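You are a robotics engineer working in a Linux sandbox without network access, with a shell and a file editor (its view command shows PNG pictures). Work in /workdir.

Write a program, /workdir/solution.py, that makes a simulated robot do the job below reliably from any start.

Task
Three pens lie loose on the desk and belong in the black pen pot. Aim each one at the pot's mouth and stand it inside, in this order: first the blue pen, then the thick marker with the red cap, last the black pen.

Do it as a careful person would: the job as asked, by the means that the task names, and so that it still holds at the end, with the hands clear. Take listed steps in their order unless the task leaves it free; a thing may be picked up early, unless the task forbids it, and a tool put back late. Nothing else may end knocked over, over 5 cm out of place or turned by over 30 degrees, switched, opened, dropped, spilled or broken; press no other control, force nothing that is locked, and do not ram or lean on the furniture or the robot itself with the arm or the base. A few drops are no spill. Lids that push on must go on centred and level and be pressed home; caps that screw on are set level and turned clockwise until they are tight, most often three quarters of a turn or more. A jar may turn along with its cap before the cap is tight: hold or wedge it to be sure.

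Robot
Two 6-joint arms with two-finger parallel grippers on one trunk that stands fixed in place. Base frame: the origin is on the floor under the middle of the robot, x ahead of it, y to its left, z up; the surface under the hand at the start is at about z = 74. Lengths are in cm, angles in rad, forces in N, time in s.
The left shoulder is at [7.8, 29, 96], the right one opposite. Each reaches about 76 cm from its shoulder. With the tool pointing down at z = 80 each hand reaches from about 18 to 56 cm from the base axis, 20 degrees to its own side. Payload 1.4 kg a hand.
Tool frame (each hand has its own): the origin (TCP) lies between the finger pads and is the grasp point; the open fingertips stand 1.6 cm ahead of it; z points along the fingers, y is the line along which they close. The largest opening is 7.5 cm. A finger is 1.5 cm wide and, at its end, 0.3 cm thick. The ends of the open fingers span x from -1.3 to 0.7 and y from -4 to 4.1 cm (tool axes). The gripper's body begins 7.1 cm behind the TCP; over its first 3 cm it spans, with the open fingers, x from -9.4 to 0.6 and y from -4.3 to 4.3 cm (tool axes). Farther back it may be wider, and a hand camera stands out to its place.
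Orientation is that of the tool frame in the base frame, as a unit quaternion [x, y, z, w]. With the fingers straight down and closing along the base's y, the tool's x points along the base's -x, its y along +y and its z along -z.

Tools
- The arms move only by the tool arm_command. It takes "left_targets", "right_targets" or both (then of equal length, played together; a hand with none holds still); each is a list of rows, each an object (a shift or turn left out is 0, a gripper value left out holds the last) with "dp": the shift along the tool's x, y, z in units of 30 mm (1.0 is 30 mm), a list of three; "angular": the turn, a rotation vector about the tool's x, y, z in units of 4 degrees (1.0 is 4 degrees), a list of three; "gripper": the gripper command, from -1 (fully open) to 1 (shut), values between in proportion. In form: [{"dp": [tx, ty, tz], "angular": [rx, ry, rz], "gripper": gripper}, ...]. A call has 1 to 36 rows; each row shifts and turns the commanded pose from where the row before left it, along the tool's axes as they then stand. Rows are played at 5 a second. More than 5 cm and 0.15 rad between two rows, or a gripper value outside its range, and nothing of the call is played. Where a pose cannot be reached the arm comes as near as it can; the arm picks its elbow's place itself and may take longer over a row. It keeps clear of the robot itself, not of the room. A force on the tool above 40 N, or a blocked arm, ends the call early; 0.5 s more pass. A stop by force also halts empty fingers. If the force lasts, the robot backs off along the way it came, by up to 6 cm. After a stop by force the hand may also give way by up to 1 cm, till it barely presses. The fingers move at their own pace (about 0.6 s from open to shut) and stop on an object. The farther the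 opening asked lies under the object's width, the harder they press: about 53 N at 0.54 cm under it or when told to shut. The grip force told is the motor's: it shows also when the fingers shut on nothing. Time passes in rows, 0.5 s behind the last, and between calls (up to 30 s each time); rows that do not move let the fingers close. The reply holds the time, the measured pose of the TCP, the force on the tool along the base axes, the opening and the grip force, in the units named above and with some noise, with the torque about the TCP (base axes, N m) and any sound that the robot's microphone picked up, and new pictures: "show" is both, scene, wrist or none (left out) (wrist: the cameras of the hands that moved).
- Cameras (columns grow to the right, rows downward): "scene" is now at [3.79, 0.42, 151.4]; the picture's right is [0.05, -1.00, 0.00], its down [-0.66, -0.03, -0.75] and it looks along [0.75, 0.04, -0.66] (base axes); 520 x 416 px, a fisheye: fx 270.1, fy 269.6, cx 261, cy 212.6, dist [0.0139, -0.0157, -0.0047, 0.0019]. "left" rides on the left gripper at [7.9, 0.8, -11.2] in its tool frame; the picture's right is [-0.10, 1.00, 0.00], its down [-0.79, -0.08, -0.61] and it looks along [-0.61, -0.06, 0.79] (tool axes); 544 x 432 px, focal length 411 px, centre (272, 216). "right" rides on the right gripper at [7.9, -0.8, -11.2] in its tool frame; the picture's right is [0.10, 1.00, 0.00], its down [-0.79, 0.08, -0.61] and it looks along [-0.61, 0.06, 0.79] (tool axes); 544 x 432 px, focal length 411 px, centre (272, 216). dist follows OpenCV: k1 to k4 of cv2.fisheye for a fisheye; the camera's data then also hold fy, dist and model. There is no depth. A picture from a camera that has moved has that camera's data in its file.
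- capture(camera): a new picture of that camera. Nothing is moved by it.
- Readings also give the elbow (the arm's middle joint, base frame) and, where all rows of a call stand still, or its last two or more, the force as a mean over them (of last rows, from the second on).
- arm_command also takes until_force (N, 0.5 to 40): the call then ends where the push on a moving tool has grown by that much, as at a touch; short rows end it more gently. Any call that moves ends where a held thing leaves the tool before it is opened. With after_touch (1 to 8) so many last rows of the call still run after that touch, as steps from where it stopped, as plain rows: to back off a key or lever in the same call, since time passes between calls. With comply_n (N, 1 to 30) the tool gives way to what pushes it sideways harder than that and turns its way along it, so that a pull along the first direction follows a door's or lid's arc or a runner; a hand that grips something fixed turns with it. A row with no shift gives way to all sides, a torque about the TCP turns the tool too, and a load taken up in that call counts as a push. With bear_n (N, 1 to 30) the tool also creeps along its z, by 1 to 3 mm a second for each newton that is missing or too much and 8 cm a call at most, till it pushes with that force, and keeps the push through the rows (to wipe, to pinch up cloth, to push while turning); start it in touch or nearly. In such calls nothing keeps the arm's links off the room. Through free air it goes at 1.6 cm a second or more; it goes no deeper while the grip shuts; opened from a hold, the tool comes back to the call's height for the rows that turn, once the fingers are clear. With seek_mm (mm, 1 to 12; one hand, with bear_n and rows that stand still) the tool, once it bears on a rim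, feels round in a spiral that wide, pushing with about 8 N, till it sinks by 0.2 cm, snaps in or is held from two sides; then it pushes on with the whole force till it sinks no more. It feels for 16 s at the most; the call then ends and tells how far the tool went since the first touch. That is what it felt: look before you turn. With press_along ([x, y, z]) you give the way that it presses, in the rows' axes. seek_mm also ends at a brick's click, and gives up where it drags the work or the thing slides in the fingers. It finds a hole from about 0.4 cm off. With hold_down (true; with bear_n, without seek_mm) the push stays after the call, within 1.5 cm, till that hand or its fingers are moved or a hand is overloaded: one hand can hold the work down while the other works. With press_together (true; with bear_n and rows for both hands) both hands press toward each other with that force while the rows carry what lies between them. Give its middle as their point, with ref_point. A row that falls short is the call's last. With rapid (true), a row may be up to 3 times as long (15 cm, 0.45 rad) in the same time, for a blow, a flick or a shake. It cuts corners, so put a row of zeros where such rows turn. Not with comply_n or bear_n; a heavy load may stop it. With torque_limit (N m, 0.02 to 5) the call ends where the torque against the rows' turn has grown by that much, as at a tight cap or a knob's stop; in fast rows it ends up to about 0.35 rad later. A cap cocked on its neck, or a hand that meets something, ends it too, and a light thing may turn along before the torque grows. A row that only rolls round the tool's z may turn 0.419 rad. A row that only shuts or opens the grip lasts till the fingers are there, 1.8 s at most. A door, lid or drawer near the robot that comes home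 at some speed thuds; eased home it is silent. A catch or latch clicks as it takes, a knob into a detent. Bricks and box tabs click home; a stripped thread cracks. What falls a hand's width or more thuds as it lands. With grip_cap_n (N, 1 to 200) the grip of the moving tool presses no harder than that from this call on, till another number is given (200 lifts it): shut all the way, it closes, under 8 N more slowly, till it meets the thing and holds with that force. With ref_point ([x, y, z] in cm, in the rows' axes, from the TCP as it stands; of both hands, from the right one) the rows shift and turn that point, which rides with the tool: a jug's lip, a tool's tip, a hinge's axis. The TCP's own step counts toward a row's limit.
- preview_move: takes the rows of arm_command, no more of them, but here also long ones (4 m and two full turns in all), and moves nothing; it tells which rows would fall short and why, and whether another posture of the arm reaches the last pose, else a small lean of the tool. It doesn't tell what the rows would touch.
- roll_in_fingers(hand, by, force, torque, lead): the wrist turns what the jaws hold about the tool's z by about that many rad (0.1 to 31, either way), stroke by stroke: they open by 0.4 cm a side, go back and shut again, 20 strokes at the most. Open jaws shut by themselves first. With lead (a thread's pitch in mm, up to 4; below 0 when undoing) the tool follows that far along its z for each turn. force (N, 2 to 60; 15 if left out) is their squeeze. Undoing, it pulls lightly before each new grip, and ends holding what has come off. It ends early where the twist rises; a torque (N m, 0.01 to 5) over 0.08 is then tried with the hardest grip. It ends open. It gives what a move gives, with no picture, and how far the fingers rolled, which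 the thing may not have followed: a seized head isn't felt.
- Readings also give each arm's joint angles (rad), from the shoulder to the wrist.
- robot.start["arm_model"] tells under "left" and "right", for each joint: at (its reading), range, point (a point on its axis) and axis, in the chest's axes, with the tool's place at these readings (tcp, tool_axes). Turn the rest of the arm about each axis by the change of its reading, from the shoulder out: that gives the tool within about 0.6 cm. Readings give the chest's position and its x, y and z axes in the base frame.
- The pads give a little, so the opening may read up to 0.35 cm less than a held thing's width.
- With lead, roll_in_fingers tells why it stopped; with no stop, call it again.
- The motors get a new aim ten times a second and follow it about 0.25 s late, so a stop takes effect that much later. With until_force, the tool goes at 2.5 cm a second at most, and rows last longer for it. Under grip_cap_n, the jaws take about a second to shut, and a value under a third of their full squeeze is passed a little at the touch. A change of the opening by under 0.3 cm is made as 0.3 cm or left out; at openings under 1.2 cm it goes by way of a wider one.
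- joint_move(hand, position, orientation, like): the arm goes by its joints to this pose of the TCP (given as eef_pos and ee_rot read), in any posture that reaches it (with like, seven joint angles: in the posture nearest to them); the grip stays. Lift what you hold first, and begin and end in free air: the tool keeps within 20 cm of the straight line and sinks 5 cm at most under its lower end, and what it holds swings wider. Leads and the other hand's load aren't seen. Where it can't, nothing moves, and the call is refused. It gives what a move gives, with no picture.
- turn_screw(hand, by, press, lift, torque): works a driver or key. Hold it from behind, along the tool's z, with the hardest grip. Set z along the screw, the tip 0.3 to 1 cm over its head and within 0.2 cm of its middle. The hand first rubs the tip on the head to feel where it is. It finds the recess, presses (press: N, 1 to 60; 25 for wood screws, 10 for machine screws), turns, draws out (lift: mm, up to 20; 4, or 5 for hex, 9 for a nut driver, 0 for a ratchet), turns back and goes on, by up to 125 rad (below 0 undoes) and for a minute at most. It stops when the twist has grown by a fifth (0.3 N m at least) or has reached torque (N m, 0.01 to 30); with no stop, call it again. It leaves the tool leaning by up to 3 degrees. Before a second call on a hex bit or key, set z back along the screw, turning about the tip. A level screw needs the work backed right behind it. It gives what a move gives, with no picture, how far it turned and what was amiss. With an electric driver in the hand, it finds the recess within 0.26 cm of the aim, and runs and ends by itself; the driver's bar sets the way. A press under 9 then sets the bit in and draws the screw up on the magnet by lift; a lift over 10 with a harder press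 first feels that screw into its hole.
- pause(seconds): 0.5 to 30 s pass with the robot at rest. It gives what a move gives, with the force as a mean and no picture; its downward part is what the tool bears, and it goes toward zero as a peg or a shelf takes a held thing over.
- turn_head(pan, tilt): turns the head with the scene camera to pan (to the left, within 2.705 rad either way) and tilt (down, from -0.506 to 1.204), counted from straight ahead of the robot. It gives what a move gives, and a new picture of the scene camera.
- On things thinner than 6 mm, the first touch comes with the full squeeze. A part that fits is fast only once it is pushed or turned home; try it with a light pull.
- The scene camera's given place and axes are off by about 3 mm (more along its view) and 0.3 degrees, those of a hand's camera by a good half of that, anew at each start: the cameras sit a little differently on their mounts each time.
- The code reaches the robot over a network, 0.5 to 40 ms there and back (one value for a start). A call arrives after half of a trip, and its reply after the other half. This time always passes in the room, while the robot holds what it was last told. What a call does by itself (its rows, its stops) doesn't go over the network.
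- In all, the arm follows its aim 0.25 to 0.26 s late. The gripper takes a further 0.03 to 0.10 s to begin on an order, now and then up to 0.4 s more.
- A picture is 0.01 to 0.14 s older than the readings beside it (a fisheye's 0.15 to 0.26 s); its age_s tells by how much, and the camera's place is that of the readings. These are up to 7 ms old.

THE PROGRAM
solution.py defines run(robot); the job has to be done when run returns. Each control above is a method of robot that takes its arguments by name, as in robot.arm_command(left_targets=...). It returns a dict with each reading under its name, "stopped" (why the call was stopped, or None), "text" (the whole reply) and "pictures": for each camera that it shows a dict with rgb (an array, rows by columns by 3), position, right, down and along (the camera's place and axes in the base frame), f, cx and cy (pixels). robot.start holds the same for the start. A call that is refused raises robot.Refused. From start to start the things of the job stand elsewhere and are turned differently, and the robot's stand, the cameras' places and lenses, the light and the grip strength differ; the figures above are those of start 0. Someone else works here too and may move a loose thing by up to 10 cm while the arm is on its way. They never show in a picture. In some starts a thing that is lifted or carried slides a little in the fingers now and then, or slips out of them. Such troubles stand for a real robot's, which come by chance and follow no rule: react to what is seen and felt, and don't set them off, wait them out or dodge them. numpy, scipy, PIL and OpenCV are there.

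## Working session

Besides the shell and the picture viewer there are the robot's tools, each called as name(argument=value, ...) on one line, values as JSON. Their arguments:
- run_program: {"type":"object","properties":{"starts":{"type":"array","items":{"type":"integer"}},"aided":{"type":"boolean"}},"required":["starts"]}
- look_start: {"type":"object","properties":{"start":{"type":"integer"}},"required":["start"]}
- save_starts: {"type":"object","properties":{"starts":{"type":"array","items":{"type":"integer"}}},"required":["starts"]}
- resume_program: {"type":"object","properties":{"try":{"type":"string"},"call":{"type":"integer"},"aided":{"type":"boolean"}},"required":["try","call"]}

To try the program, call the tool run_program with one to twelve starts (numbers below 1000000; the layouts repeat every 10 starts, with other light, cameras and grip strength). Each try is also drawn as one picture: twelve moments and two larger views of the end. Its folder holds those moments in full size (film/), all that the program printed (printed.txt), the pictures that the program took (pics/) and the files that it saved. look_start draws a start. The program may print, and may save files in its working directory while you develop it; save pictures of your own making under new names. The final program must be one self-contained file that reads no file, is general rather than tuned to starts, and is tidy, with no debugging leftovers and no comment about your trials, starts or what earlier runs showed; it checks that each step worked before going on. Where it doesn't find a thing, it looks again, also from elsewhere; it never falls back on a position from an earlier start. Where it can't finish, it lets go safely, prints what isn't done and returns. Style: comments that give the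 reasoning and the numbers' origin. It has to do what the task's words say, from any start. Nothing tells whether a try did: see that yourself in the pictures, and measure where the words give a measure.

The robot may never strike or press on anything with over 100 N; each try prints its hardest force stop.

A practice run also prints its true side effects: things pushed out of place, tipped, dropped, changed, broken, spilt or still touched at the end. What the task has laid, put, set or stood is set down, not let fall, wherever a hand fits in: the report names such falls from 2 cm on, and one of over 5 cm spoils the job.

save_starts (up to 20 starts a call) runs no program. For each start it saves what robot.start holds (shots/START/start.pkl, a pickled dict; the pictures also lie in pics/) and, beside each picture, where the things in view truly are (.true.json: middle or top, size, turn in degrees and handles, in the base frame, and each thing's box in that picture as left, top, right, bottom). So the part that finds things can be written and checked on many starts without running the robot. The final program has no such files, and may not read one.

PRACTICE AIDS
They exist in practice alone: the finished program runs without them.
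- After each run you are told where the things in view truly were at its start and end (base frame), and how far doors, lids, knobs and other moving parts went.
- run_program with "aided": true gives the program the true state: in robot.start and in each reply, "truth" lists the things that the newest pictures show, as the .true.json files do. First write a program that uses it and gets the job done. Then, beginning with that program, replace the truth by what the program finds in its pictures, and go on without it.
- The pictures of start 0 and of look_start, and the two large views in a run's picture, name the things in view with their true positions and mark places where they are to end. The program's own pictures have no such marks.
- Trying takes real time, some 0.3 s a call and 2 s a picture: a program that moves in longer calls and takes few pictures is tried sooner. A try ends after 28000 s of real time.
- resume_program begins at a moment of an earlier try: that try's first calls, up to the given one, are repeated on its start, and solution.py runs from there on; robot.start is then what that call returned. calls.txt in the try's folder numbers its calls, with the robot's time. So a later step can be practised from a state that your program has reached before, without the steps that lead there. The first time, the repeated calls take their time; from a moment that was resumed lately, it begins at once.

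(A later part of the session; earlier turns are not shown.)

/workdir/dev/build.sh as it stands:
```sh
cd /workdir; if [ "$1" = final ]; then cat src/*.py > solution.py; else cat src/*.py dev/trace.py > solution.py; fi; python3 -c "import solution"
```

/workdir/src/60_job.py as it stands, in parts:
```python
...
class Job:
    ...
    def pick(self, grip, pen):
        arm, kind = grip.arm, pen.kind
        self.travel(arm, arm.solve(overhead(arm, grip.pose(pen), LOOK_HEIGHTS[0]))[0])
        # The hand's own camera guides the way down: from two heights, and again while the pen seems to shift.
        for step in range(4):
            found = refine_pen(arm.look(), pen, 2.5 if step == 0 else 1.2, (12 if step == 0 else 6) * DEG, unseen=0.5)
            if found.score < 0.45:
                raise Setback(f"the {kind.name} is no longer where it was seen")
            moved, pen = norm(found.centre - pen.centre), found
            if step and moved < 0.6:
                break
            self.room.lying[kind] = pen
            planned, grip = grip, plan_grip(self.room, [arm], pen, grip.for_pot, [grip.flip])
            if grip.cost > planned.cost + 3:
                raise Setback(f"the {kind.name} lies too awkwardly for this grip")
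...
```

```bash
cd /workdir && sed -i 's/DEG, unseen=0.5)/DEG, unseen=0.45)/; s/if found.score < 0.45:/if found.score < 0.5:/' src/60_job.py && sh dev/build.sh
```

```text
(no output)
```

run_program(starts=[1,7,10,11,12,13,14,15,16,17,18,19], aided=true)

```text
start 1: the program ran to its end; ended at 424 s after 288 calls; force stops 0; side effects: none; picture: runs/007_start1/film.png
truly, at the start (base frame, cm): pen middle [54.8, -12.4, 74.5], turned -108.0 degrees; pen pot middle [63.1, -1.5, 78.9], turned 92.0 degrees; marker pen middle [66.1, -10.2, 74.9], turned -13.0 degrees; pen middle [58.0, 14.8, 74.5], turned 177.0 degrees
truly, at the end (base frame, cm): pen middle [64.0, -2.3, 80.2], turned 96.0 degrees; pen pot middle [63.4, -1.8, 78.9], turned 93.0 degrees; marker pen middle [61.5, -0.8, 81.1], turned 139.0 degrees; pen middle [58.0, 14.8, 74.5], turned 177.0 degrees
(205) Looking again: the marker with the red cap did not go into the pot.
(279) Looking again: the blue pen is out of reach.
(280) Looking again: the blue pen is out of reach.
(281) Looking again: the blue pen is out of reach.
(282) Looking again: the blue pen is out of reach.
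(283) Looking again: the blue pen is out of reach.
(284) Looking again: the blue pen is out of reach.
(285) Looking again: the blue pen is out of reach.
(286) Looking again: the blue pen is out of reach.
(287) Looking again: the blue pen is out of reach.
(288) Not done: blue pen, marker with the red cap, black pen

start 7: the program ran to its end; ended at 388 s after 204 calls; force stops 0; side effects: none; picture: runs/007_start7/film.png
truly, at the start (base frame, cm): pen middle [45.5, -10.5, 74.5], turned -90.0 degrees; pen pot middle [49.0, 0.0, 78.9], turned -90.0 degrees; marker pen middle [55.1, -10.9, 74.9], turned 14.0 degrees; pen middle [43.5, 14.5, 74.5], turned -80.0 degrees; sponge middle [63.8, -21.0, 75.6]
truly, at the end (base frame, cm): pen middle [50.4, 1.9, 81.1], turned 77.0 degrees; pen pot middle [49.4, 0.0, 78.9], turned -89.0 degrees; marker pen middle [50.0, -0.2, 80.5], turned 157.0 degrees; pen middle [43.5, 14.5, 74.5], turned -80.0 degrees; keyboard middle [51.5, -45.0, 75.3], turned -88.0 degrees
(29) Looking again: the blue pen is no longer where it was seen.
(161) Looking again: the marker with the red cap is no longer where it was seen.
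(167) Looking again: the marker with the red cap is no longer where it was seen.
(172) Looking again: the marker with the red cap is no longer where it was seen.
(178) Looking again: the marker with the red cap is no longer where it was seen.
(183) Looking again: the marker with the red cap is no longer where it was seen.
(187) Looking again: the marker with the red cap is no longer where it was seen.
(193) Looking again: the marker with the red cap is no longer where it was seen.
(198) Looking again: the marker with the red cap is no longer where it was seen.
(202) Looking again: the marker with the red cap is no longer where it was seen.
(204) Not done: marker with the red cap, black pen

start 10: the program ran to its end; ended at 385 s after 257 calls; force stops 0; side effects: none; picture: runs/007_start10/film.png
truly, at the start (base frame, cm): pen middle [50.5, -5.5, 74.5], turned -90.0 degrees; pen pot middle [54.0, 5.0, 78.9], turned -90.0 degrees; marker pen middle [60.6, -7.2, 74.9], turned 99.0 degrees; pen middle [51.1, 16.4, 74.5], turned -15.0 degrees
truly, at the end (base frame, cm): pen middle [52.3, 4.7, 81.0], turned 165.0 degrees; pen pot middle [54.1, 5.0, 78.9], turned -90.0 degrees; marker pen middle [54.1, 6.1, 81.1], turned 28.0 degrees; pen middle [54.1, 4.0, 80.3], turned 29.0 degrees; keyboard middle [56.5, -40.0, 75.3], turned -88.0 degrees
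(257) All three pens stand in the pot.

start 11: the program ran to its end; ended at 405 s after 237 calls; force stops 0; side effects: none; picture: runs/007_start11/film.png
truly, at the start (base frame, cm): pen middle [54.8, -12.4, 74.5], turned -108.0 degrees; pen pot middle [63.1, -1.5, 78.9], turned 92.0 degrees; marker pen middle [66.1, -10.2, 74.9], turned -13.0 degrees; pen middle [58.0, 14.8, 74.5], turned 177.0 degrees
truly, at the end (base frame, cm): pen pot middle [62.8, -0.5, 78.9], turned 85.0 degrees; marker pen middle [63.3, 0.3, 80.5], turned 101.0 degrees; pen middle [58.0, 14.8, 74.5], turned 177.0 degrees
(124) Looking again: the fingers did not close on the marker with the red cap.
(207) Looking again: the marker with the red cap is no longer where it was seen.
(211) Looking again: the marker with the red cap is no longer where it was seen.
(215) Looking again: the marker with the red cap is no longer where it was seen.
(220) Looking again: the marker with the red cap is no longer where it was seen.
(224) Looking again: the marker with the red cap is no longer where it was seen.
(229) Looking again: the marker with the red cap is no longer where it was seen.
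(231) Looking again: the marker with the red cap is out of reach.
(232) Looking again: the marker with the red cap is out of reach.
(235) Looking again: the marker with the red cap is no longer where it was seen.
(237) Not done: marker with the red cap, black pen

start 12: the program ran to its end; ended at 737 s after 420 calls; force stops 0; side effects: none; picture: runs/007_start12/film.png
truly, at the start (base frame, cm): pen middle [47.5, -9.6, 74.5], turned 157.0 degrees; pen pot middle [54.0, 0.0, 78.9], turned -90.0 degrees; marker pen middle [58.5, -13.5, 74.9], turned -90.0 degrees; pen middle [50.5, 13.5, 74.5], turned -90.0 degrees; keyboard middle [56.5, -45.0, 75.3], turned -88.0 degrees
truly, at the end (base frame, cm): pen middle [56.3, 0.9, 80.4], turned 66.0 degrees; pen pot middle [55.5, 0.7, 78.9], turned -104.0 degrees; marker pen middle [55.0, -0.1, 80.6], turned 115.0 degrees; pen middle [57.2, 0.7, 81.4], turned -53.0 degrees; keyboard middle [56.5, -45.0, 75.3], turned -88.0 degrees
(169) Looking again: the right arm stopped (stopped in row 5 (right hand): the held thing left the tool; the commanded pose is now the measured one).
(169) Looking again: the marker with the red cap slipped out of the fingers.
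(187) Looking again: the left arm stopped (stopped in row 7 (left hand): the held thing left the tool; the commanded pose is now the measured one).
(188) Looking again: the marker with the red cap slipped out of the fingers.
(300) Looking again: the blue pen is no longer where it was seen.
(314) Looking again: the marker with the red cap is no longer where it was seen.
(328) Looking again: the marker with the red cap is no longer where it was seen.
(396) Looking again: the marker with the red cap is no longer where it was seen.
(410) Looking again: the marker with the red cap is no longer where it was seen.
(417) Looking again: the marker with the red cap is no longer where it was seen.
(420) Not done: marker with the red cap

start 13: the program ran to its end; ended at 554 s after 375 calls; force stops 0; side effects: none; picture: runs/007_start13/film.png
truly, at the start (base frame, cm): pen middle [50.5, -15.5, 74.5], turned -90.0 degrees; pen pot middle [54.0, -5.0, 78.9], turned -90.0 degrees; marker pen middle [59.6, -14.7, 74.9], turned -148.0 degrees; pen middle [48.1, 9.3, 74.5], turned 69.0 degrees
truly, at the end (base frame, cm): pen middle [54.0, -2.1, 80.4], turned 27.0 degrees; pen pot middle [54.0, -3.6, 78.9], turned -93.0 degrees; marker pen middle [52.2, -4.8, 81.2], turned 28.0 degrees; pen middle [55.2, -6.4, 81.5], turned -61.0 degrees; keyboard middle [56.5, -50.0, 75.3], turned -88.0 degrees
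(283) Looking again: the black pen did not go into the pot.
(362) Looking again: the marker with the red cap is no longer where it was seen.
(366) Looking again: the marker with the red cap is no longer where it was seen.
(375) All three pens stand in the pot.

start 14: the program ran to its end; ended at 336 s after 194 calls; force stops 0; side effects: none; picture: runs/007_start14/film.png
truly, at the start (base frame, cm): pen middle [55.5, -10.5, 74.5], turned -90.0 degrees; pen pot middle [59.0, 0.0, 78.9], turned -90.0 degrees; marker pen middle [65.2, -11.6, 74.9], turned -16.0 degrees; pen middle [56.3, 12.6, 74.5], turned -19.0 degrees
truly, at the end (base frame, cm): pen middle [60.7, 4.0, 80.4], turned 41.0 degrees; pen pot middle [60.8, 2.9, 78.9], turned -78.0 degrees; marker pen middle [60.0, 2.6, 80.5], turned 147.0 degrees; pen middle [56.3, 12.6, 74.5], turned -19.0 degrees
(163) Looking again: the marker with the red cap is no longer where it was seen.
(167) Looking again: the marker with the red cap is no longer where it was seen.
(169) Looking again: the marker with the red cap is out of reach.
(172) Looking again: the marker with the red cap is no longer where it was seen.
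(176) Looking again: the marker with the red cap is no longer where it was seen.
(181) Looking again: the marker with the red cap is no longer where it was seen.
(183) Looking again: the marker with the red cap is out of reach.
(186) Looking again: the marker with the red cap is no longer where it was seen.
(189) Looking again: the marker with the red cap is out of reach.
(192) Looking again: the marker with the red cap is no longer where it was seen.
(194) Not done: marker with the red cap, black pen

start 15: the program ran to its end; ended at 382 s after 214 calls; force stops 0; side effects: none; picture: runs/007_start15/film.png
truly, at the start (base frame, cm): pen middle [42.4, -1.2, 74.5], turned 89.0 degrees; pen pot middle [49.8, 5.3, 78.9], turned 169.0 degrees; marker pen middle [52.7, -3.5, 74.9], turned 11.0 degrees; pen middle [49.1, 20.0, 74.5], turned -177.0 degrees
truly, at the end (base frame, cm): pen middle [50.6, 2.7, 81.3], turned -75.0 degrees; pen pot middle [50.1, 5.1, 78.9], turned 169.0 degrees; marker pen middle [49.9, 5.8, 81.1], turned -47.0 degrees; pen middle [49.1, 20.0, 74.5], turned -177.0 degrees; keyboard middle [51.5, -40.0, 75.3], turned -88.0 degrees
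(29) Looking again: the blue pen is no longer where it was seen.
(179) Looking again: the marker with the red cap is no longer where it was seen.
(183) Looking again: the marker with the red cap is no longer where it was seen.
(188) Looking again: the marker with the red cap is no longer where it was seen.
(192) Looking again: the marker with the red cap is no longer where it was seen.
(196) Looking again: the marker with the red cap is no longer where it was seen.
(200) Looking again: the marker with the red cap is no longer where it was seen.
(204) Looking again: the marker with the red cap is no longer where it was seen.
(208) Looking again: the marker with the red cap is no longer where it was seen.
(212) Looking again: the marker with the red cap is no longer where it was seen.
(214) Not done: marker with the red cap, black pen

start 16: the program ran to its end; ended at 307 s after 149 calls; force stops 0; side effects: none; picture: runs/007_start16/film.png
truly, at the start (base frame, cm): pen middle [48.2, -10.3, 74.5], turned -39.0 degrees; pen pot middle [54.0, 0.0, 78.9], turned -90.0 degrees; marker pen middle [59.6, -13.7, 74.9], turned 88.0 degrees; pen middle [48.2, 12.9, 74.5], turned -175.0 degrees
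truly, at the end (base frame, cm): pen middle [55.2, 0.6, 80.3], turned -147.0 degrees; pen pot middle [54.6, 0.6, 78.9], turned -96.0 degrees; marker pen middle [45.1, -7.7, 74.9], turned 120.0 degrees; pen middle [48.2, 12.9, 74.5], turned -175.0 degrees; keyboard middle [56.5, -45.0, 75.3], turned -88.0 degrees
(79) Looking again: the blue pen is no longer where it was seen.
(86) Looking again: the blue pen lies too awkwardly for this grip.
(119) Looking again: the blue pen is no longer where it was seen.
(123) Looking again: the blue pen is no longer where it was seen.
(127) Looking again: the blue pen is no longer where it was seen.
(131) Looking again: the blue pen is no longer where it was seen.
(135) Looking again: the blue pen is no longer where it was seen.
(139) Looking again: the blue pen is no longer where it was seen.
(143) Looking again: the blue pen is no longer where it was seen.
(147) Looking again: the blue pen is no longer where it was seen.
(149) Not done: blue pen, marker with the red cap, black pen

start 17: the program ran to its end; ended at 303 s after 201 calls; force stops 0; side effects: none; picture: runs/007_start17/film.png
truly, at the start (base frame, cm): pen middle [45.5, -10.5, 74.5], turned -90.0 degrees; pen pot middle [49.0, 0.0, 78.9], turned -90.0 degrees; marker pen middle [55.1, -10.9, 74.9], turned 14.0 degrees; pen middle [43.5, 14.5, 74.5], turned -80.0 degrees; keyboard middle [51.5, -45.0, 75.3], turned -88.0 degrees
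truly, at the end (base frame, cm): pen middle [50.4, 2.2, 81.1], turned 49.0 degrees; pen pot middle [49.4, 0.3, 78.9], turned -90.0 degrees; marker pen middle [49.1, 0.8, 80.5], turned -42.0 degrees; pen middle [49.9, -1.2, 80.4], turned 178.0 degrees; keyboard middle [51.5, -45.0, 75.3], turned -88.0 degrees
(201) All three pens stand in the pot.

start 18: the program ran to its end; ended at 348 s after 198 calls; force stops 0; side effects: none; picture: runs/007_start18/film.png
truly, at the start (base frame, cm): pen middle [50.5, -15.5, 74.5], turned -90.0 degrees; pen pot middle [54.0, -5.0, 78.9], turned -90.0 degrees; marker pen middle [58.3, -17.5, 74.9], turned -104.0 degrees; pen middle [47.6, 7.5, 74.5], turned -56.0 degrees
truly, at the end (base frame, cm): pen middle [55.6, -3.2, 81.1], turned 56.0 degrees; pen pot middle [54.3, -4.9, 78.9], turned -90.0 degrees; marker pen middle [55.0, -5.0, 80.5], turned 28.0 degrees; pen middle [47.6, 7.5, 74.5], turned -56.0 degrees; keyboard middle [56.5, -50.0, 75.3], turned -88.0 degrees
(157) Looking again: the marker with the red cap is no longer where it was seen.
(161) Looking again: the marker with the red cap is no longer where it was seen.
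(166) Looking again: the marker with the red cap is no longer where it was seen.
(170) Looking again: the marker with the red cap is no longer where it was seen.
(174) Looking again: the marker with the red cap is no longer where it was seen.
(178) Looking again: the marker with the red cap is no longer where it was seen.
(183) Looking again: the marker with the red cap is no longer where it was seen.
(187) Looking again: the marker with the red cap is no longer where it was seen.
(192) Looking again: the marker with the red cap is no longer where it was seen.
(196) Looking again: the marker with the red cap is no longer where it was seen.
(198) Not done: marker with the red cap, black pen

start 19: the program ran to its end; ended at 403 s after 210 calls; force stops 0; side effects: none; picture: runs/007_start19/film.png
truly, at the start (base frame, cm): pen middle [49.5, -10.6, 74.5], turned -38.0 degrees; pen pot middle [54.0, 0.0, 78.9], turned -90.0 degrees; marker pen middle [58.5, -13.5, 74.9], turned -90.0 degrees; pen middle [47.9, 12.7, 74.5], turned -92.0 degrees; keyboard middle [56.5, -45.0, 75.3], turned -88.0 degrees
truly, at the end (base frame, cm): pen middle [54.9, 2.0, 81.1], turned -105.0 degrees; pen pot middle [54.3, 0.2, 78.9], turned -90.0 degrees; marker pen middle [53.3, -0.5, 81.1], turned 38.0 degrees; pen middle [47.9, 12.7, 74.5], turned -92.0 degrees; keyboard middle [56.5, -45.0, 75.3], turned -88.0 degrees
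(77) Looking again: the blue pen is no longer where it was seen.
(88) Looking again: the blue pen is no longer where it was seen.
(99) Looking again: the blue pen is no longer where it was seen.
(184) Looking again: the marker with the red cap is no longer where it was seen.
(188) Looking again: the marker with the red cap is no longer where it was seen.
(192) Looking again: the marker with the red cap is no longer where it was seen.
(196) Looking again: the marker with the red cap is no longer where it was seen.
(200) Looking again: the marker with the red cap is no longer where it was seen.
(204) Looking again: the marker with the red cap is no longer where it was seen.
(208) Looking again: the marker with the red cap is no longer where it was seen.
(210) Not done: marker with the red cap, black pen
```

```bash
cd /workdir; wc -l src/*.py; cat src/10_base.py src/20_arm.py
```

```text
  134 src/10_base.py
  162 src/20_arm.py
  272 src/30_view.py
  120 src/40_map.py
  228 src/50_plan.py
  339 src/60_job.py
 1255 total
import itertools
from dataclasses import dataclass, replace

import cv2
import numpy as np
from scipy.ndimage import map_coordinates
from scipy.optimize import least_squares
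from scipy.spatial.transform import Rotation

# ---------------------------------------------------------------- the things

DESK_Z = 74.0                       # from the robot's description; a touch confirms it at each grip
POT_RADIUS, POT_HEIGHT = 4.0, 9.8   # outer size of the mesh pot
POT_WALL = 0.3                      # its rolled rim and its floor are about this thick
FOOT_BAND, RIM_BAND = 1.2, 0.6      # heights of the solid bands below and above its mesh
RIM_Z, FLOOR_Z = DESK_Z + POT_HEIGHT, DESK_Z + POT_WALL
POT_DEPTH = RIM_Z - FLOOR_Z
UP = np.array([0.0, 0.0, 1.0])
DEG = np.pi / 180
DARK, BLUISH, REDDISH = range(3)    # the colour cues that a View computes

# A paint is told by a cue: the contrast to its surroundings from which it counts, and how much more makes it plain.
# Black and blue plastic take 35 to 55 % off the desk's light; blue adds 0.1 to 0.3 of its cue where black adds
# 0.05 at most, white adds 0.02 to 0.08 of the same, and red 0.25 to 0.6 of its own.
INK, NAVY, WHITE, RED = (DARK, 0.06, 0.3), (BLUISH, 0.05, 0.08), (BLUISH, 0.005, 0.05), (REDDISH, 0.04, 0.2)


@dataclass(frozen=True)
class Kind:
    name: str
    length: float
    radius: float
    hold: float     # from an end to where a finger lies wholly on the barrel
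    found: float    # the match that it takes; clutter or another pen stays 0.07 or more below
    marks: tuple    # (paint, from, to, samples, weight) along the axis; below 0 the paint must be absent


# A ballpoint is a dark barrel of 11.5 cm between two chrome ends. The blue one is
# blue but for 3.3 cm of rubber grip. The marker is white with a red cap of 4.7 cm
# and a red plug of 0.8 cm. The marks past the ends tell a pen from a cable or an edge.
BARREL = ((INK, -5.5, 5.5, 12, 1.0), (INK, -7.6, -6.2, 2, -0.8), (INK, 6.2, 7.6, 2, -0.8))
BLUE = Kind("blue pen", 14.2, 0.5, 2.7, 0.48, BARREL + ((NAVY, -5.4, 2.1, 8, 2.0), (NAVY, 3.0, 5.0, 2, -1.0)))
BLACK = Kind("black pen", 14.2, 0.5, 2.7, 0.6, BARREL + ((NAVY, -4.5, 4.5, 6, -2.0),))
MARKER = Kind("marker with the red cap", 13.5, 0.9, 2.0, 0.35,
              ((RED, 2.4, 6.4, 5, 1.0), (RED, -6.5, -6.2, 2, 1.0), (WHITE, -5.3, 1.3, 6, 0.5),
               (RED, -5.2, 1.4, 2, -0.7), (RED, -7.4, 7.4, 2, -0.7)))
ORDER = (BLUE, MARKER, BLACK)


@dataclass
class Pen:
    kind: Kind
    centre: np.ndarray
    axis: np.ndarray    # toward the marker's cap or a ballpoint's tip
    score: float = 0.0

    def points(self, n=9):
        return self.centre + np.linspace(-0.5, 0.5, n)[:, None] * self.kind.length * self.axis

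    def moved(self, pose):
        return replace(self, centre=apply(pose, self.centre), axis=pose[:3, :3] @ self.axis)


class Setback(Exception):
    """A step did not work; the robot looks again and starts that pen anew."""


# ------------------------------------------------------------------ geometry
# Poses are 4 x 4 matrices. All helpers also take whole stacks of them.

def turn(axis, angle):
    angle = np.asarray(angle, float)
    i, j = {"x": (1, 2), "y": (2, 0), "z": (0, 1)}[axis]
    pose = np.tile(np.eye(4), angle.shape + (1, 1))
    pose[..., i, i] = pose[..., j, j] = np.cos(angle)
    pose[..., j, i], pose[..., i, j] = np.sin(angle), -np.sin(angle)
    return pose


def shift(vector):
    vector = np.asarray(vector, float)
    pose = np.tile(np.eye(4), vector.shape[:-1] + (1, 1))
    pose[..., :3, 3] = vector
    return pose


def nudge(rotation_vector, vector):
    pose = shift(vector)
    pose[:3, :3] = Rotation.from_rotvec(rotation_vector).as_matrix()
    return pose


def apply(pose, points):
    moved = np.atleast_2d(points) @ np.swapaxes(pose[..., :3, :3], -1, -2) + pose[..., None, :3, 3]
    return moved[..., 0, :] if np.ndim(points) == 1 else moved


def rotation_of(pose):
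    return Rotation.from_matrix(pose[..., :3, :3]).as_rotvec()


def is_near(pose, other, distance, angle):
    off = inverse(pose) @ other
    return norm(off[:3, 3]) < distance and norm(rotation_of(off)) < angle


def norm(vectors):
    return np.linalg.norm(vectors, axis=-1)


def unit(vectors):
    return vectors / np.maximum(norm(vectors), 1e-9)[..., None]


def level(angle):
    """The level unit vector with this heading."""
    return np.stack([np.cos(angle), np.sin(angle), np.zeros_like(angle)], -1)


def heading(vector):
    return np.arctan2(vector[..., 1], vector[..., 0])


def grid(*values):
    """All combinations of the given values, as one flat array for each."""
    return [a.ravel() for a in np.meshgrid(*[np.asarray(v, float) for v in values], indexing="ij")]


def span(half, step):
    n = int(round(half / step))
    return np.arange(-n, n + 1) * step


inverse = np.linalg.inv


# ------------------------------------------------------------------- the arm
# Link lengths and joint ranges are those of robot.start["arm_model"]. Its third
# joint is fixed and left out. The left arm mirrors the right one.

SHOULDER_OUT, UPPER_ARM, FOREARM, WRIST = 2.0, 26.4, 25.22, 7.4
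FOREARM_BEND = 0.2402
WRIST_TO_TCP = np.array([4.4, 0.0, 16.63])
JOINT_LOW = np.array([-2.583, -1.536, 0.035, -1.536, 0.035, -2.059])
JOINT_HIGH = np.array([3.019, 2.059, 3.054, 1.536, 3.107, 2.059])
MAX_OPENING = 7.5
PAD = np.array([0.0, 0.0, 1.0])     # where a pen taken from the desk crosses the fingers

# Sections through a finger, from its tip to the gripper's body: z, lowest x and thickness.
# Its other edge is straight, at x = 0.7. The ends are from the robot's description, the
# rest is measured in side views of the hand.
FINGER = np.array([[1.6, -0.7, 0.3], [0.0, -2.0, 0.8], [-2.2, -3.9, 1.6],
                   [-4.0, -6.0, 2.4], [-5.2, -9.3, 2.7], [-7.1, -9.4, 2.7]])


def hand_parts(opening):
    """The corners of the convex pieces of the hand that its own camera can see."""
    parts = [np.array(list(itertools.product((-9.4, 0.6), (-6.5, 6.5), (-6.5, -8.0))))]
    for side, i in itertools.product((-1, 1), range(len(FINGER) - 1)):
        parts.append(np.array([(x, side * (opening / 2 + y), z) for z, back, thick in FINGER[i:i + 2]
                               for x in (back, 0.7) for y in (0, thick)]))
    return parts


class Arm:
    """One arm: its kinematics, what it was last told, and how far its readings are off."""

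    def __init__(self, robot, name):
        self.robot, self.name = robot, name
        self.side = 1.0 if name == "right" else -1.0
        self.shoulder = np.array([6.0, -30.0 * self.side, 96.0])
        self.error = np.zeros(9)    # six joint zero offsets and a shift of the base
        self.reply = robot.start
        self.aim = self.read_pose(self.joints)
        self.mount = inverse(self.aim) @ camera_pose(robot.start["pictures"][name])
        self.other = None           # the other Arm
        self.held = None            # the gripped Pen, in the tool's frame

    @property
    def joints(self):
        return np.delete(self.reply[self.name + "_joint angles"], 2)

    @property
    def opening(self):
        return self.reply[self.name + "_opening"]

    @property
    def pose(self):
        return self.true_pose(self.joints)

    def read_pose(self, q):
        """The tool's pose as the motors tell it."""
        q = np.moveaxis(q, -1, 0)
        return (shift(self.shoulder) @ turn("z", self.side * q[0]) @ shift([SHOULDER_OUT, 0, 0])
                @ turn("y", q[1]) @ shift(UPPER_ARM * UP)
                @ turn("y", q[2] - FOREARM_BEND) @ shift(FOREARM * UP)
                @ turn("y", q[3] + FOREARM_BEND) @ shift(WRIST * UP)
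                @ turn("x", self.side * (q[4] - np.pi / 2)) @ turn("z", self.side * q[5])
                @ shift(WRIST_TO_TCP))

    def true_pose(self, q, error=None):
        error = self.error if error is None else error
        return shift(error[6:]) @ self.read_pose(q + error[:6])

    def solve(self, pose):
        """Joint readings for a true pose, and the room (rad) to the nearest limit; below 0 is out of reach."""
        wrist = apply(pose, -WRIST_TO_TCP) - self.shoulder - self.error[6:]
        swing = heading(wrist)
        m = turn("z", -swing) @ pose
        pitch = np.arctan2(m[..., 0, 2], m[..., 2, 2]) % (2 * np.pi)
        out = norm(wrist[..., :2]) - SHOULDER_OUT - WRIST * np.sin(pitch)
        high = wrist[..., 2] - WRIST * np.cos(pitch)
        elbow = np.arccos(np.clip((out ** 2 + high ** 2 - UPPER_ARM ** 2 - FOREARM ** 2)
                                  / (2 * UPPER_ARM * FOREARM), -1, 1))
        lift = np.arctan2(out, high) - np.arctan2(FOREARM * np.sin(elbow), UPPER_ARM + FOREARM * np.cos(elbow))
        q = np.stack([self.side * swing, lift, elbow + FOREARM_BEND, pitch - lift - elbow - FOREARM_BEND,
                      np.pi / 2 - self.side * np.arcsin(np.clip(m[..., 1, 2], -1, 1)),
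                      self.side * np.arctan2(m[..., 1, 0], m[..., 1, 1])], -1) - self.error[:6]
        # An elbow within 0.3 rad of straight counts as a limit: there the arm can't correct outward.
        return q, np.minimum(np.minimum(q - JOINT_LOW, JOINT_HIGH - q).min(-1), elbow - 0.3)

    def command(self, rows, aim=None, **options):
        """Play rows that end at the given aim, and check that the tool got there."""
        try:
            self.reply = self.robot.arm_command(**{self.name + "_targets": rows}, **options)
        except self.robot.Refused as refusal:
            raise Setback(f"the {self.name} arm refused a move ({refusal})") from None
        self.aim = self.aim if aim is None else aim
        reached = self.read_pose(self.joints)
        # Sag and a light touch hold the tool back by 1.5 cm at most; twice that means that the call was cut short.
        if self.reply["stopped"] or not is_near(reached, self.aim, 3.0, 10 * DEG):
            self.aim = reached
            raise Setback(f"the {self.name} arm stopped ({self.reply['stopped'] or 'short of its aim'})")

    def play(self, aims, rest=0):
        """Send the tool through these motor-frame poses, one row each, then stand still for some rows."""
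        aims = np.array([self.aim, *aims] + [aims[-1]] * rest)
        steps = inverse(aims[:-1]) @ aims[1:]
        rows = [{"dp": (step[:3, 3] / 3.0).tolist(), "angular": (rotation_of(step) / (4 * DEG)).tolist()}
                for step in steps]
        for first in range(0, len(rows), 36):           # 36 rows are the most for one call
            self.command(rows[first:first + 36], aims[min(first + 36, len(rows))])

    def follow(self, route, pace=1.0):
        """Move along a list of joint postures, starting and ending softly.

        At pace 1 a row is at most 3.5 cm and 0.12 rad, which leaves room to the limits of 5 cm and 0.15 rad.
        """
        q = between(route, 20)
        poses = self.read_pose(q)
        steps = inverse(poses[:-1]) @ poses[1:]
        rows = np.maximum(norm(steps[:, :3, 3]) / 3.5, norm(rotation_of(steps)) / 0.12) / pace
        done = np.r_[0, np.cumsum(rows + 1e-9)]
        speed = np.r_[0.33, 0.67, np.ones(max(int(np.ceil(done[-1])) - 2, 0)), 0.67, 0.33]
        share = np.cumsum(speed) / speed.sum()
        poses = self.read_pose(np.stack([np.interp(share * done[-1], done, joint) for joint in q.T], -1))
        # The tool trails its aim. That lead is faded out on the way, so the first row doesn't jump.
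        lead = inverse(self.read_pose(q[0])) @ self.aim
        self.play([pose @ nudge((1 - s) * rotation_of(lead), (1 - s) * lead[:3, 3])
                   for pose, s in zip(poses, share)], rest=1)

    def glide(self, target, step=1.0, rest=1):
        """Go straight to a true pose nearby. The aim keeps its lead, so friction and sag cancel."""
        q, room = self.solve(target)
        if room < -0.1:
            raise Setback(f"the {self.name} arm can't reach")
        way = inverse(self.read_pose(self.joints)) @ self.read_pose(q)
        n = int(max(norm(way[:3, 3]) / step, norm(rotation_of(way)) / 0.06)) + 1
        self.play([self.aim @ nudge(s * rotation_of(way), s * way[:3, 3]) for s in np.arange(1, n + 1) / n], rest)

    def settle(self, target, within=0.25):
        for _ in range(3):
            if is_near(self.pose, target, within, 1.5 * DEG):
                break
            self.glide(target)

    def set_opening(self, width, **options):
        self.command([{"gripper": float(np.clip(1 - 2 * width / MAX_OPENING, -1, 1))}], **options)

    def look(self, show="wrist"):
        self.command([{}], show=show)
        return self.view()

    def view(self):
        """The last picture of this hand's camera, placed with the arm's calibration."""
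        hand = [apply(inverse(self.mount), part) for part in hand_parts(self.opening)]
        return View(self.reply["pictures"][self.name], self.pose @ self.mount, hand)

    def parked(self, ahead=26.0):
        """High in front of its shoulder, the hand is out of the head's view and the other hand's way."""
        return self.solve(shift([ahead, -32.0 * self.side, 100.0]) @ turn("y", np.pi - 0.15))[0]


def between(route, n):
    """Postures along a route, n to each leg."""
    return np.concatenate([np.linspace(a, b, n, endpoint=False) for a, b in zip(route, route[1:])] + [route[-1:]])
```

```bash
cd /workdir; cat src/30_view.py
```

```text
# --------------------------------------------------------------- the cameras

def camera_pose(picture):
    pose = shift(picture["position"])
    pose[:3, :3] = Rotation.from_matrix(np.c_[picture["right"], picture["down"], picture["along"]]).as_matrix()
    return pose


class View:
    """A picture and its camera, asked by points in the base frame.

    The cues are logarithms of the colours and only their differences between nearby
    points are used, so brightness and colour cast drop out.
    """

    def __init__(self, picture, pose=None, hand=()):
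        self.picture = picture
        self.pose = camera_pose(picture) if pose is None else pose
        self.fisheye = picture.get("model") == "fisheye"
        # A pen is 3 px wide for the head, so its picture is hardly smoothed. The 10 calms the grain in black.
        rgb = cv2.GaussianBlur(np.asarray(picture["rgb"], np.float32), (0, 0), 0.5 if self.fisheye else 1.3) + 10
        r, g, b = np.moveaxis(rgb, -1, 0)
        self.cues = np.stack([-np.log(r + g), np.log(2 * b / (r + g)), np.log(r / g)], -1)
        self.brightness = np.percentile(r + g, 80)
        hidden = np.zeros(r.shape, np.uint8)
        for part in hand:
            cv2.fillConvexPoly(hidden, cv2.convexHull(self.pixels(part).astype(np.int32)), 1)
        self.cues[cv2.dilate(hidden, np.ones((9, 9), np.uint8)) > 0] = np.nan

    @property
    def place(self):
        return self.pose[:3, 3]

    def pixels(self, local):
        p = self.picture
        if self.fisheye:
            angle = np.arctan2(norm(local[..., :2]), local[..., 2])
            flat = unit(local[..., :2]) * (angle * np.polyval([*p["dist"][::-1], 1], angle ** 2))[..., None]
        else:
            flat = local[..., :2] / np.maximum(local[..., 2:], 0.1)
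        return flat * [p["f"], p.get("fy", p["f"])] + [p["cx"] - 0.5, p["cy"] - 0.5]

    def project(self, points):
        return self.pixels((points - self.place) @ self.pose[:3, :3])

    def at(self, points):
        """The cues where these points appear; NaN outside the picture or behind the camera's own hand."""
        uv = self.project(points).astype(np.float32).reshape(-1, 2)
        table = np.resize(uv, (len(uv) // 500 + 1, 500, 2))     # remap takes no side of over 32767
        cues = cv2.remap(self.cues, table, None, cv2.INTER_LINEAR, borderValue=[np.nan] * 3)
        return cues.reshape(-1, 3)[:len(uv)].reshape(points.shape)

    def pixel_size(self, points):
        return norm(points - self.place)[..., None] / self.picture["f"]

    def across_rod(self, points, along, radius):
        """For a rod through each point: two points just within its outline, and two past the shadow beside it."""
        across = unit(np.cross(along, points - self.place))
        inner, outer = np.maximum(0.7 * radius - self.pixel_size(points), 0) * across, (radius + 0.7) * across
        return points + np.array([inner, -inner, outer, -outer])

    def stripe(self, paint, points, along, radius):
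        """From 0 to 1: how plainly a rod of this paint through each point stands out from both of its sides."""
        cue, floor, full = paint
        cues = self.at(self.across_rod(points, along, radius))
        step = cues[:2].mean(0) - cues[2:]
        # Taken as a share of the surroundings' light, the faint tint of a black thing counts for little.
        light = np.exp(-np.maximum(step[..., DARK], 0))
        contrast = 1 - light if cue == DARK else light * np.expm1(step[..., cue])
        return np.tanh(np.maximum(np.fmin(*contrast) - floor, 0) / full)

    def new_stripe(self, before, points, along, radius):
        """The same for a rod of any colour that an earlier view from the same place lacks."""
        samples = self.across_rod(points, along, radius)
        change = (self.at(samples) - before.at(samples)) * np.float32([1, 2, 2])    # tints vary less than light
        # A shadow or another exposure changes both sides alike; the edge of a bigger thing doesn't.
        contrast = norm(change[:2].mean(0) - change[2:]).min(0) - 0.5 * norm(change[2] - change[3])
        return np.tanh(np.maximum(contrast - 0.03, 0) / 0.15)


def search(score, halves, steps, keep=4, rounds=3):
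    """The offsets within +-halves that score best: a grid, then finer grids round its best few."""
    steps = np.array(steps, float)
    trials = np.stack(grid(*map(span, halves, steps)), -1)
    around = np.stack(grid(*[(-1, 0, 1) if half else (0,) for half in halves]), -1)
    for _ in range(rounds):
        steps = steps / 2
        best = trials[np.argsort(-score(trials))[:keep]]
        trials = np.unique((best[:, None] + around * steps).reshape(-1, len(steps)).round(6), axis=0)
    scores = score(trials)
    return trials[np.argmax(scores)], scores.max()


# ------------------------------------------------------------ finding things

def pen_match(view, kind, centres, axes, unseen=0.0):
    """From 0 to 1: how well each guess fits the pen's marks. A mark that is out of sight counts as `unseen`."""
    total = 0.0
    for paint, first, last, count, weight in kind.marks:
        points = centres[:, None] + np.linspace(first, last, count)[:, None] * axes[:, None]
        found = view.stripe(paint, points, axes[:, None], kind.radius)
        total = total + weight * np.nan_to_num(found, nan=unseen if weight > 0 else 0.0).sum(1)
    return total / sum(count * max(weight, 0) for *_, count, weight in kind.marks)


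def refine_pen(view, pen, reach, twist, unseen=0.0):
    """The best fit for a pen that lies on the desk within reach (cm) and twist (rad) of a guess."""
    def guesses(t):
        return (pen.centre + t[:, :1] * pen.axis + t[:, 1:2] * np.cross(UP, pen.axis),
                level(heading(pen.axis) + t[:, 2]))

    def match(t):   # what the picture leaves open stays as it was guessed
        return pen_match(view, pen.kind, *guesses(t), unseen) - 0.01 * np.sum((t / [reach, reach, twist]) ** 2, 1)

    best, score = search(match, (reach, reach, twist), (0.5, 0.3, 3 * DEG))
    centres, axes = guesses(best[None])
    return Pen(pen.kind, centres[0], axes[0], score)


def desk_points(step):
    """A grid over all of the desk that either arm can reach."""
    x, y = np.meshgrid(np.arange(15, 95, step), np.arange(-55, 55, step), indexing="ij")
    return np.stack([x, y, np.full_like(x, DESK_Z)], -1)


def find_pen(view, kind, desk, pot):
    """The best fit for this pen anywhere on the desk."""
    (cue, _, _), first, last = kind.marks[0][:3]
    points = desk_points(0.4) + kind.radius * UP
    top = np.nan_to_num(view.at(points)[..., cue], nan=0.0).astype(np.float32)
    # Only thin streaks (under 3.6 cm) of the pen's main colour can be part of it.
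    streaks = cv2.morphologyEx(top, cv2.MORPH_TOPHAT, disc(9))
    seeds = points[streaks > 0.15]
    if not len(seeds):
        return Pen(kind, points[0, 0], level(0.0))
    index, angle = grid(range(len(seeds)), np.arange(0, 360, 6) * DEG)
    middles, axes = seeds[index.astype(int)], level(angle)
    for side in (-0.35, 0.35):      # a cheap first test: the streak goes on to both sides
        cells = (middles + side * (last - first) * axes - points[0, 0])[:, :2] / 0.4
        keep = np.argsort(-map_coordinates(streaks, cells.T, order=1))[:len(axes) // 3 + 50]
        middles, axes = middles[keep], axes[keep]
    centres = middles - (first + last) / 2 * axes
    scores = pen_match(view, kind, centres, axes) * desk.freedom(centres, axes)
    # What seems to lie through the pot's floor stands in the pot.
    reach = np.clip(np.sum((pot - centres) * axes, -1, keepdims=True), -kind.length / 2, kind.length / 2)
    scores[norm(centres + reach * axes - pot) < POT_RADIUS - 0.7] = -np.inf
    found = []
    for _ in range(3):
        i = np.argmax(scores)
        pen = refine_pen(view, Pen(kind, centres[i], axes[i]), 1.0, 6 * DEG)
        if kind is BLACK:   # black streaks abound among the headphones, but those don't lie free
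            pen.score *= desk.freedom(pen.centre[None], pen.axis[None])[0] ** 1.5
        found.append(pen)
        scores[(norm(centres - centres[i]) < 2) & (axes @ axes[i] > 0.9)] = -np.inf
    return max(found, key=lambda pen: pen.score)


RING = level(np.arange(0, 360, 10) * DEG)

# The edges of the pot's two solid bands: radius, height on the near and on the far side, and 1 if black is inward.
FOOT_EDGE = (POT_RADIUS, 0.0, FOOT_BAND, 1)
POT_EDGES = (FOOT_EDGE, (POT_RADIUS, POT_HEIGHT - RIM_BAND, POT_HEIGHT, 1),
             (POT_RADIUS - POT_WALL, POT_HEIGHT, POT_HEIGHT - RIM_BAND, -1))


def pot_match(view, poses, edges=POT_EDGES, exact=False):
    """Up to 1: how plainly the pot's edges show for each of its poses.

    The usual test forgives some millimetres, for a search. The exact one peaks right on the edge.
    """
    eyes = apply(inverse(poses), view.place)[:, None]
    near = np.sum(eyes * RING, -1, keepdims=True) > POT_RADIUS
    pixel = view.pixel_size(poses[:, None, :3, 3])
    fits = []
    for edge in edges:
        radius, near_z, far_z, side = edge
        points = radius * RING + np.where(near, near_z, far_z) * UP
        out = side * unit(np.cross(np.cross(UP, RING), eyes - points))
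        outer = 0.12 if exact else 0.15 + 1.3 * pixel
        inner = outer if edge is FOOT_EDGE else 0.12
        black, light = (view.at(apply(poses, points + way * out))[..., DARK] for way in (-inner, outer))
        if exact:   # blur is even in plain brightness; in its logarithm it would shift the edge
            fit = (np.exp(-light) - np.exp(-black)) / view.brightness
        else:
            if edge is FOOT_EDGE:   # the floor is black all over, which tells it from the rim
                black = np.minimum(black, view.at(apply(poses, points - 1.5 * RING))[..., DARK] + 0.1)
            fit = np.tanh((black - light) / 0.6)
        fits.append(np.nan_to_num(fit, nan=0.2).mean(1))
    return np.mean(fits, axis=0)


def find_pot(view):
    """Where the pot stands on the desk, and how well that fits (up to 1)."""
    points = desk_points(0.5)
    dark = np.nan_to_num(view.at(points)[..., DARK], nan=0.0).astype(np.float32)
    blob = cv2.blur(dark, (11, 11)) - cv2.blur(dark, (23, 23))      # 5.5 cm fit inside its floor, 11.5 cm round it
    seeds = points.reshape(-1, 3)[np.argsort(-blob.ravel())[:4000]]
    place = seeds[np.argmax(pot_match(view, shift(seeds)))]
    place = place + search(lambda t: pot_match(view, shift(place + t), exact=True), (0.6, 0.6, 0), (0.2, 0.2, 1))[0]
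    return place, pot_match(view, shift([place]))[0]


def sight_pot(view, pot, doubt):
    """The pot's pose in the frame of a hand camera whose own pose is in doubt by so many cm there, and the fit."""
    ray = unit(pot - view.place)
    across = unit(np.cross(UP, ray))
    axes = np.array([across, np.cross(ray, across), ray])

    def poses(t):   # shifted across and along the line of sight, and tipped about its foot
        return shift(pot + t[:, :3] @ axes) @ turn("x", t[:, 3] * DEG) @ turn("y", t[:, 4] * DEG)

    best = np.zeros(5)
    for halves, steps, options in (((doubt, doubt, 2, 0, 0), (0.3, 0.3, 2, 1, 1), {"edges": [FOOT_EDGE]}),
                                   ((0, 0, 2, 12, 12), (1, 1, 1, 1.5, 1.5), {}),
                                   ((0.2, 0.2, 1, 2, 2), (0.1, 0.1, 0.5, 1, 1), {"exact": True})):
        best = best + search(lambda t: pot_match(view, poses(best + t), **options), halves, steps)[0]
    found = poses(best[None])
    return inverse(view.pose) @ found[0], pot_match(view, found)[0]


def find_held(views, befores, pose, held):
    """Where a pen really is in the tool's frame: it may have slid or swung, and the arm's readings are off.

    Clutter lies behind it, so it is told both by its paint and by being new since the views before.
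    """
    frame = held_frame(held)[:3, :3]
    # From 2 cm past the fingers to the pen's foot, and two points beyond, where it must have ended.
    half = held.kind.length / 2
    along = np.sign(held.axis[0]) * np.r_[np.linspace(held.kind.hold + 2 - half, half - 1, 10), half + 0.5, half + 1.5]
    weights = np.r_[np.full(10, 0.1), -0.1, -0.1]

    def guesses(t):
        swing = turn("y", t[:, 3])      # about the line between the pads
        return apply(swing, held.centre - PAD) + PAD + t[:, :3] @ frame.T, apply(swing, held.axis)

    def match(t):
        centres, axes = guesses(t)
        centres, axes = apply(pose, centres), axes @ pose[:3, :3].T
        points = centres[:, None] + along[:, None] * axes[:, None]
        fits = [pen_match(view, held.kind, centres, axes, unseen=0.2) for view in views]
        fits += [np.nan_to_num(view.new_stripe(before, points, axes[:, None], held.kind.radius), nan=0.2) @ weights
                 for view, before in zip(views, befores)]
        return np.mean(fits, axis=0) - 0.015 * np.sum((t / [1.5, 1.2, 1.2, 25 * DEG]) ** 2, axis=1)

    best, score = search(match, (1.5, 1.5, 1.5, 50 * DEG), (1.5, 0.5, 0.5, 4 * DEG), keep=6)
    centres, axes = guesses(best[None])
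    return Pen(held.kind, centres[0], axes[0], score)


def find_standing(views, pot, kind):
    """The best fit for this pen between the pot's floor and its mouth, either way up."""
    inner = POT_RADIUS - kind.radius

    def guesses(t, way_up):
        foot = pot + np.c_[t[:, :2], np.full(len(t), POT_WALL)]
        axes = unit(np.c_[t[:, 2:] - t[:, :2], np.full(len(t), POT_DEPTH)])
        return foot + kind.length / 2 * axes, way_up * axes

    def match(t, way_up):
        scores = np.full(len(t), -1.0)
        inside = (norm(t[:, :2]) < inner) & (norm(t[:, 2:]) < inner)
        scores[inside] = np.mean([pen_match(view, kind, *guesses(t[inside], way_up)) for view in views], axis=0)
        return scores

    found = []
    for way_up in (1, -1):
        best, score = search(lambda t: match(t, way_up), [inner] * 4, (0.9, 0.9, 0.5, 0.5))
        centres, axes = guesses(best[None], way_up)
        found.append(Pen(kind, centres[0], axes[0], score))
    return max(found, key=lambda pen: pen.score)
```

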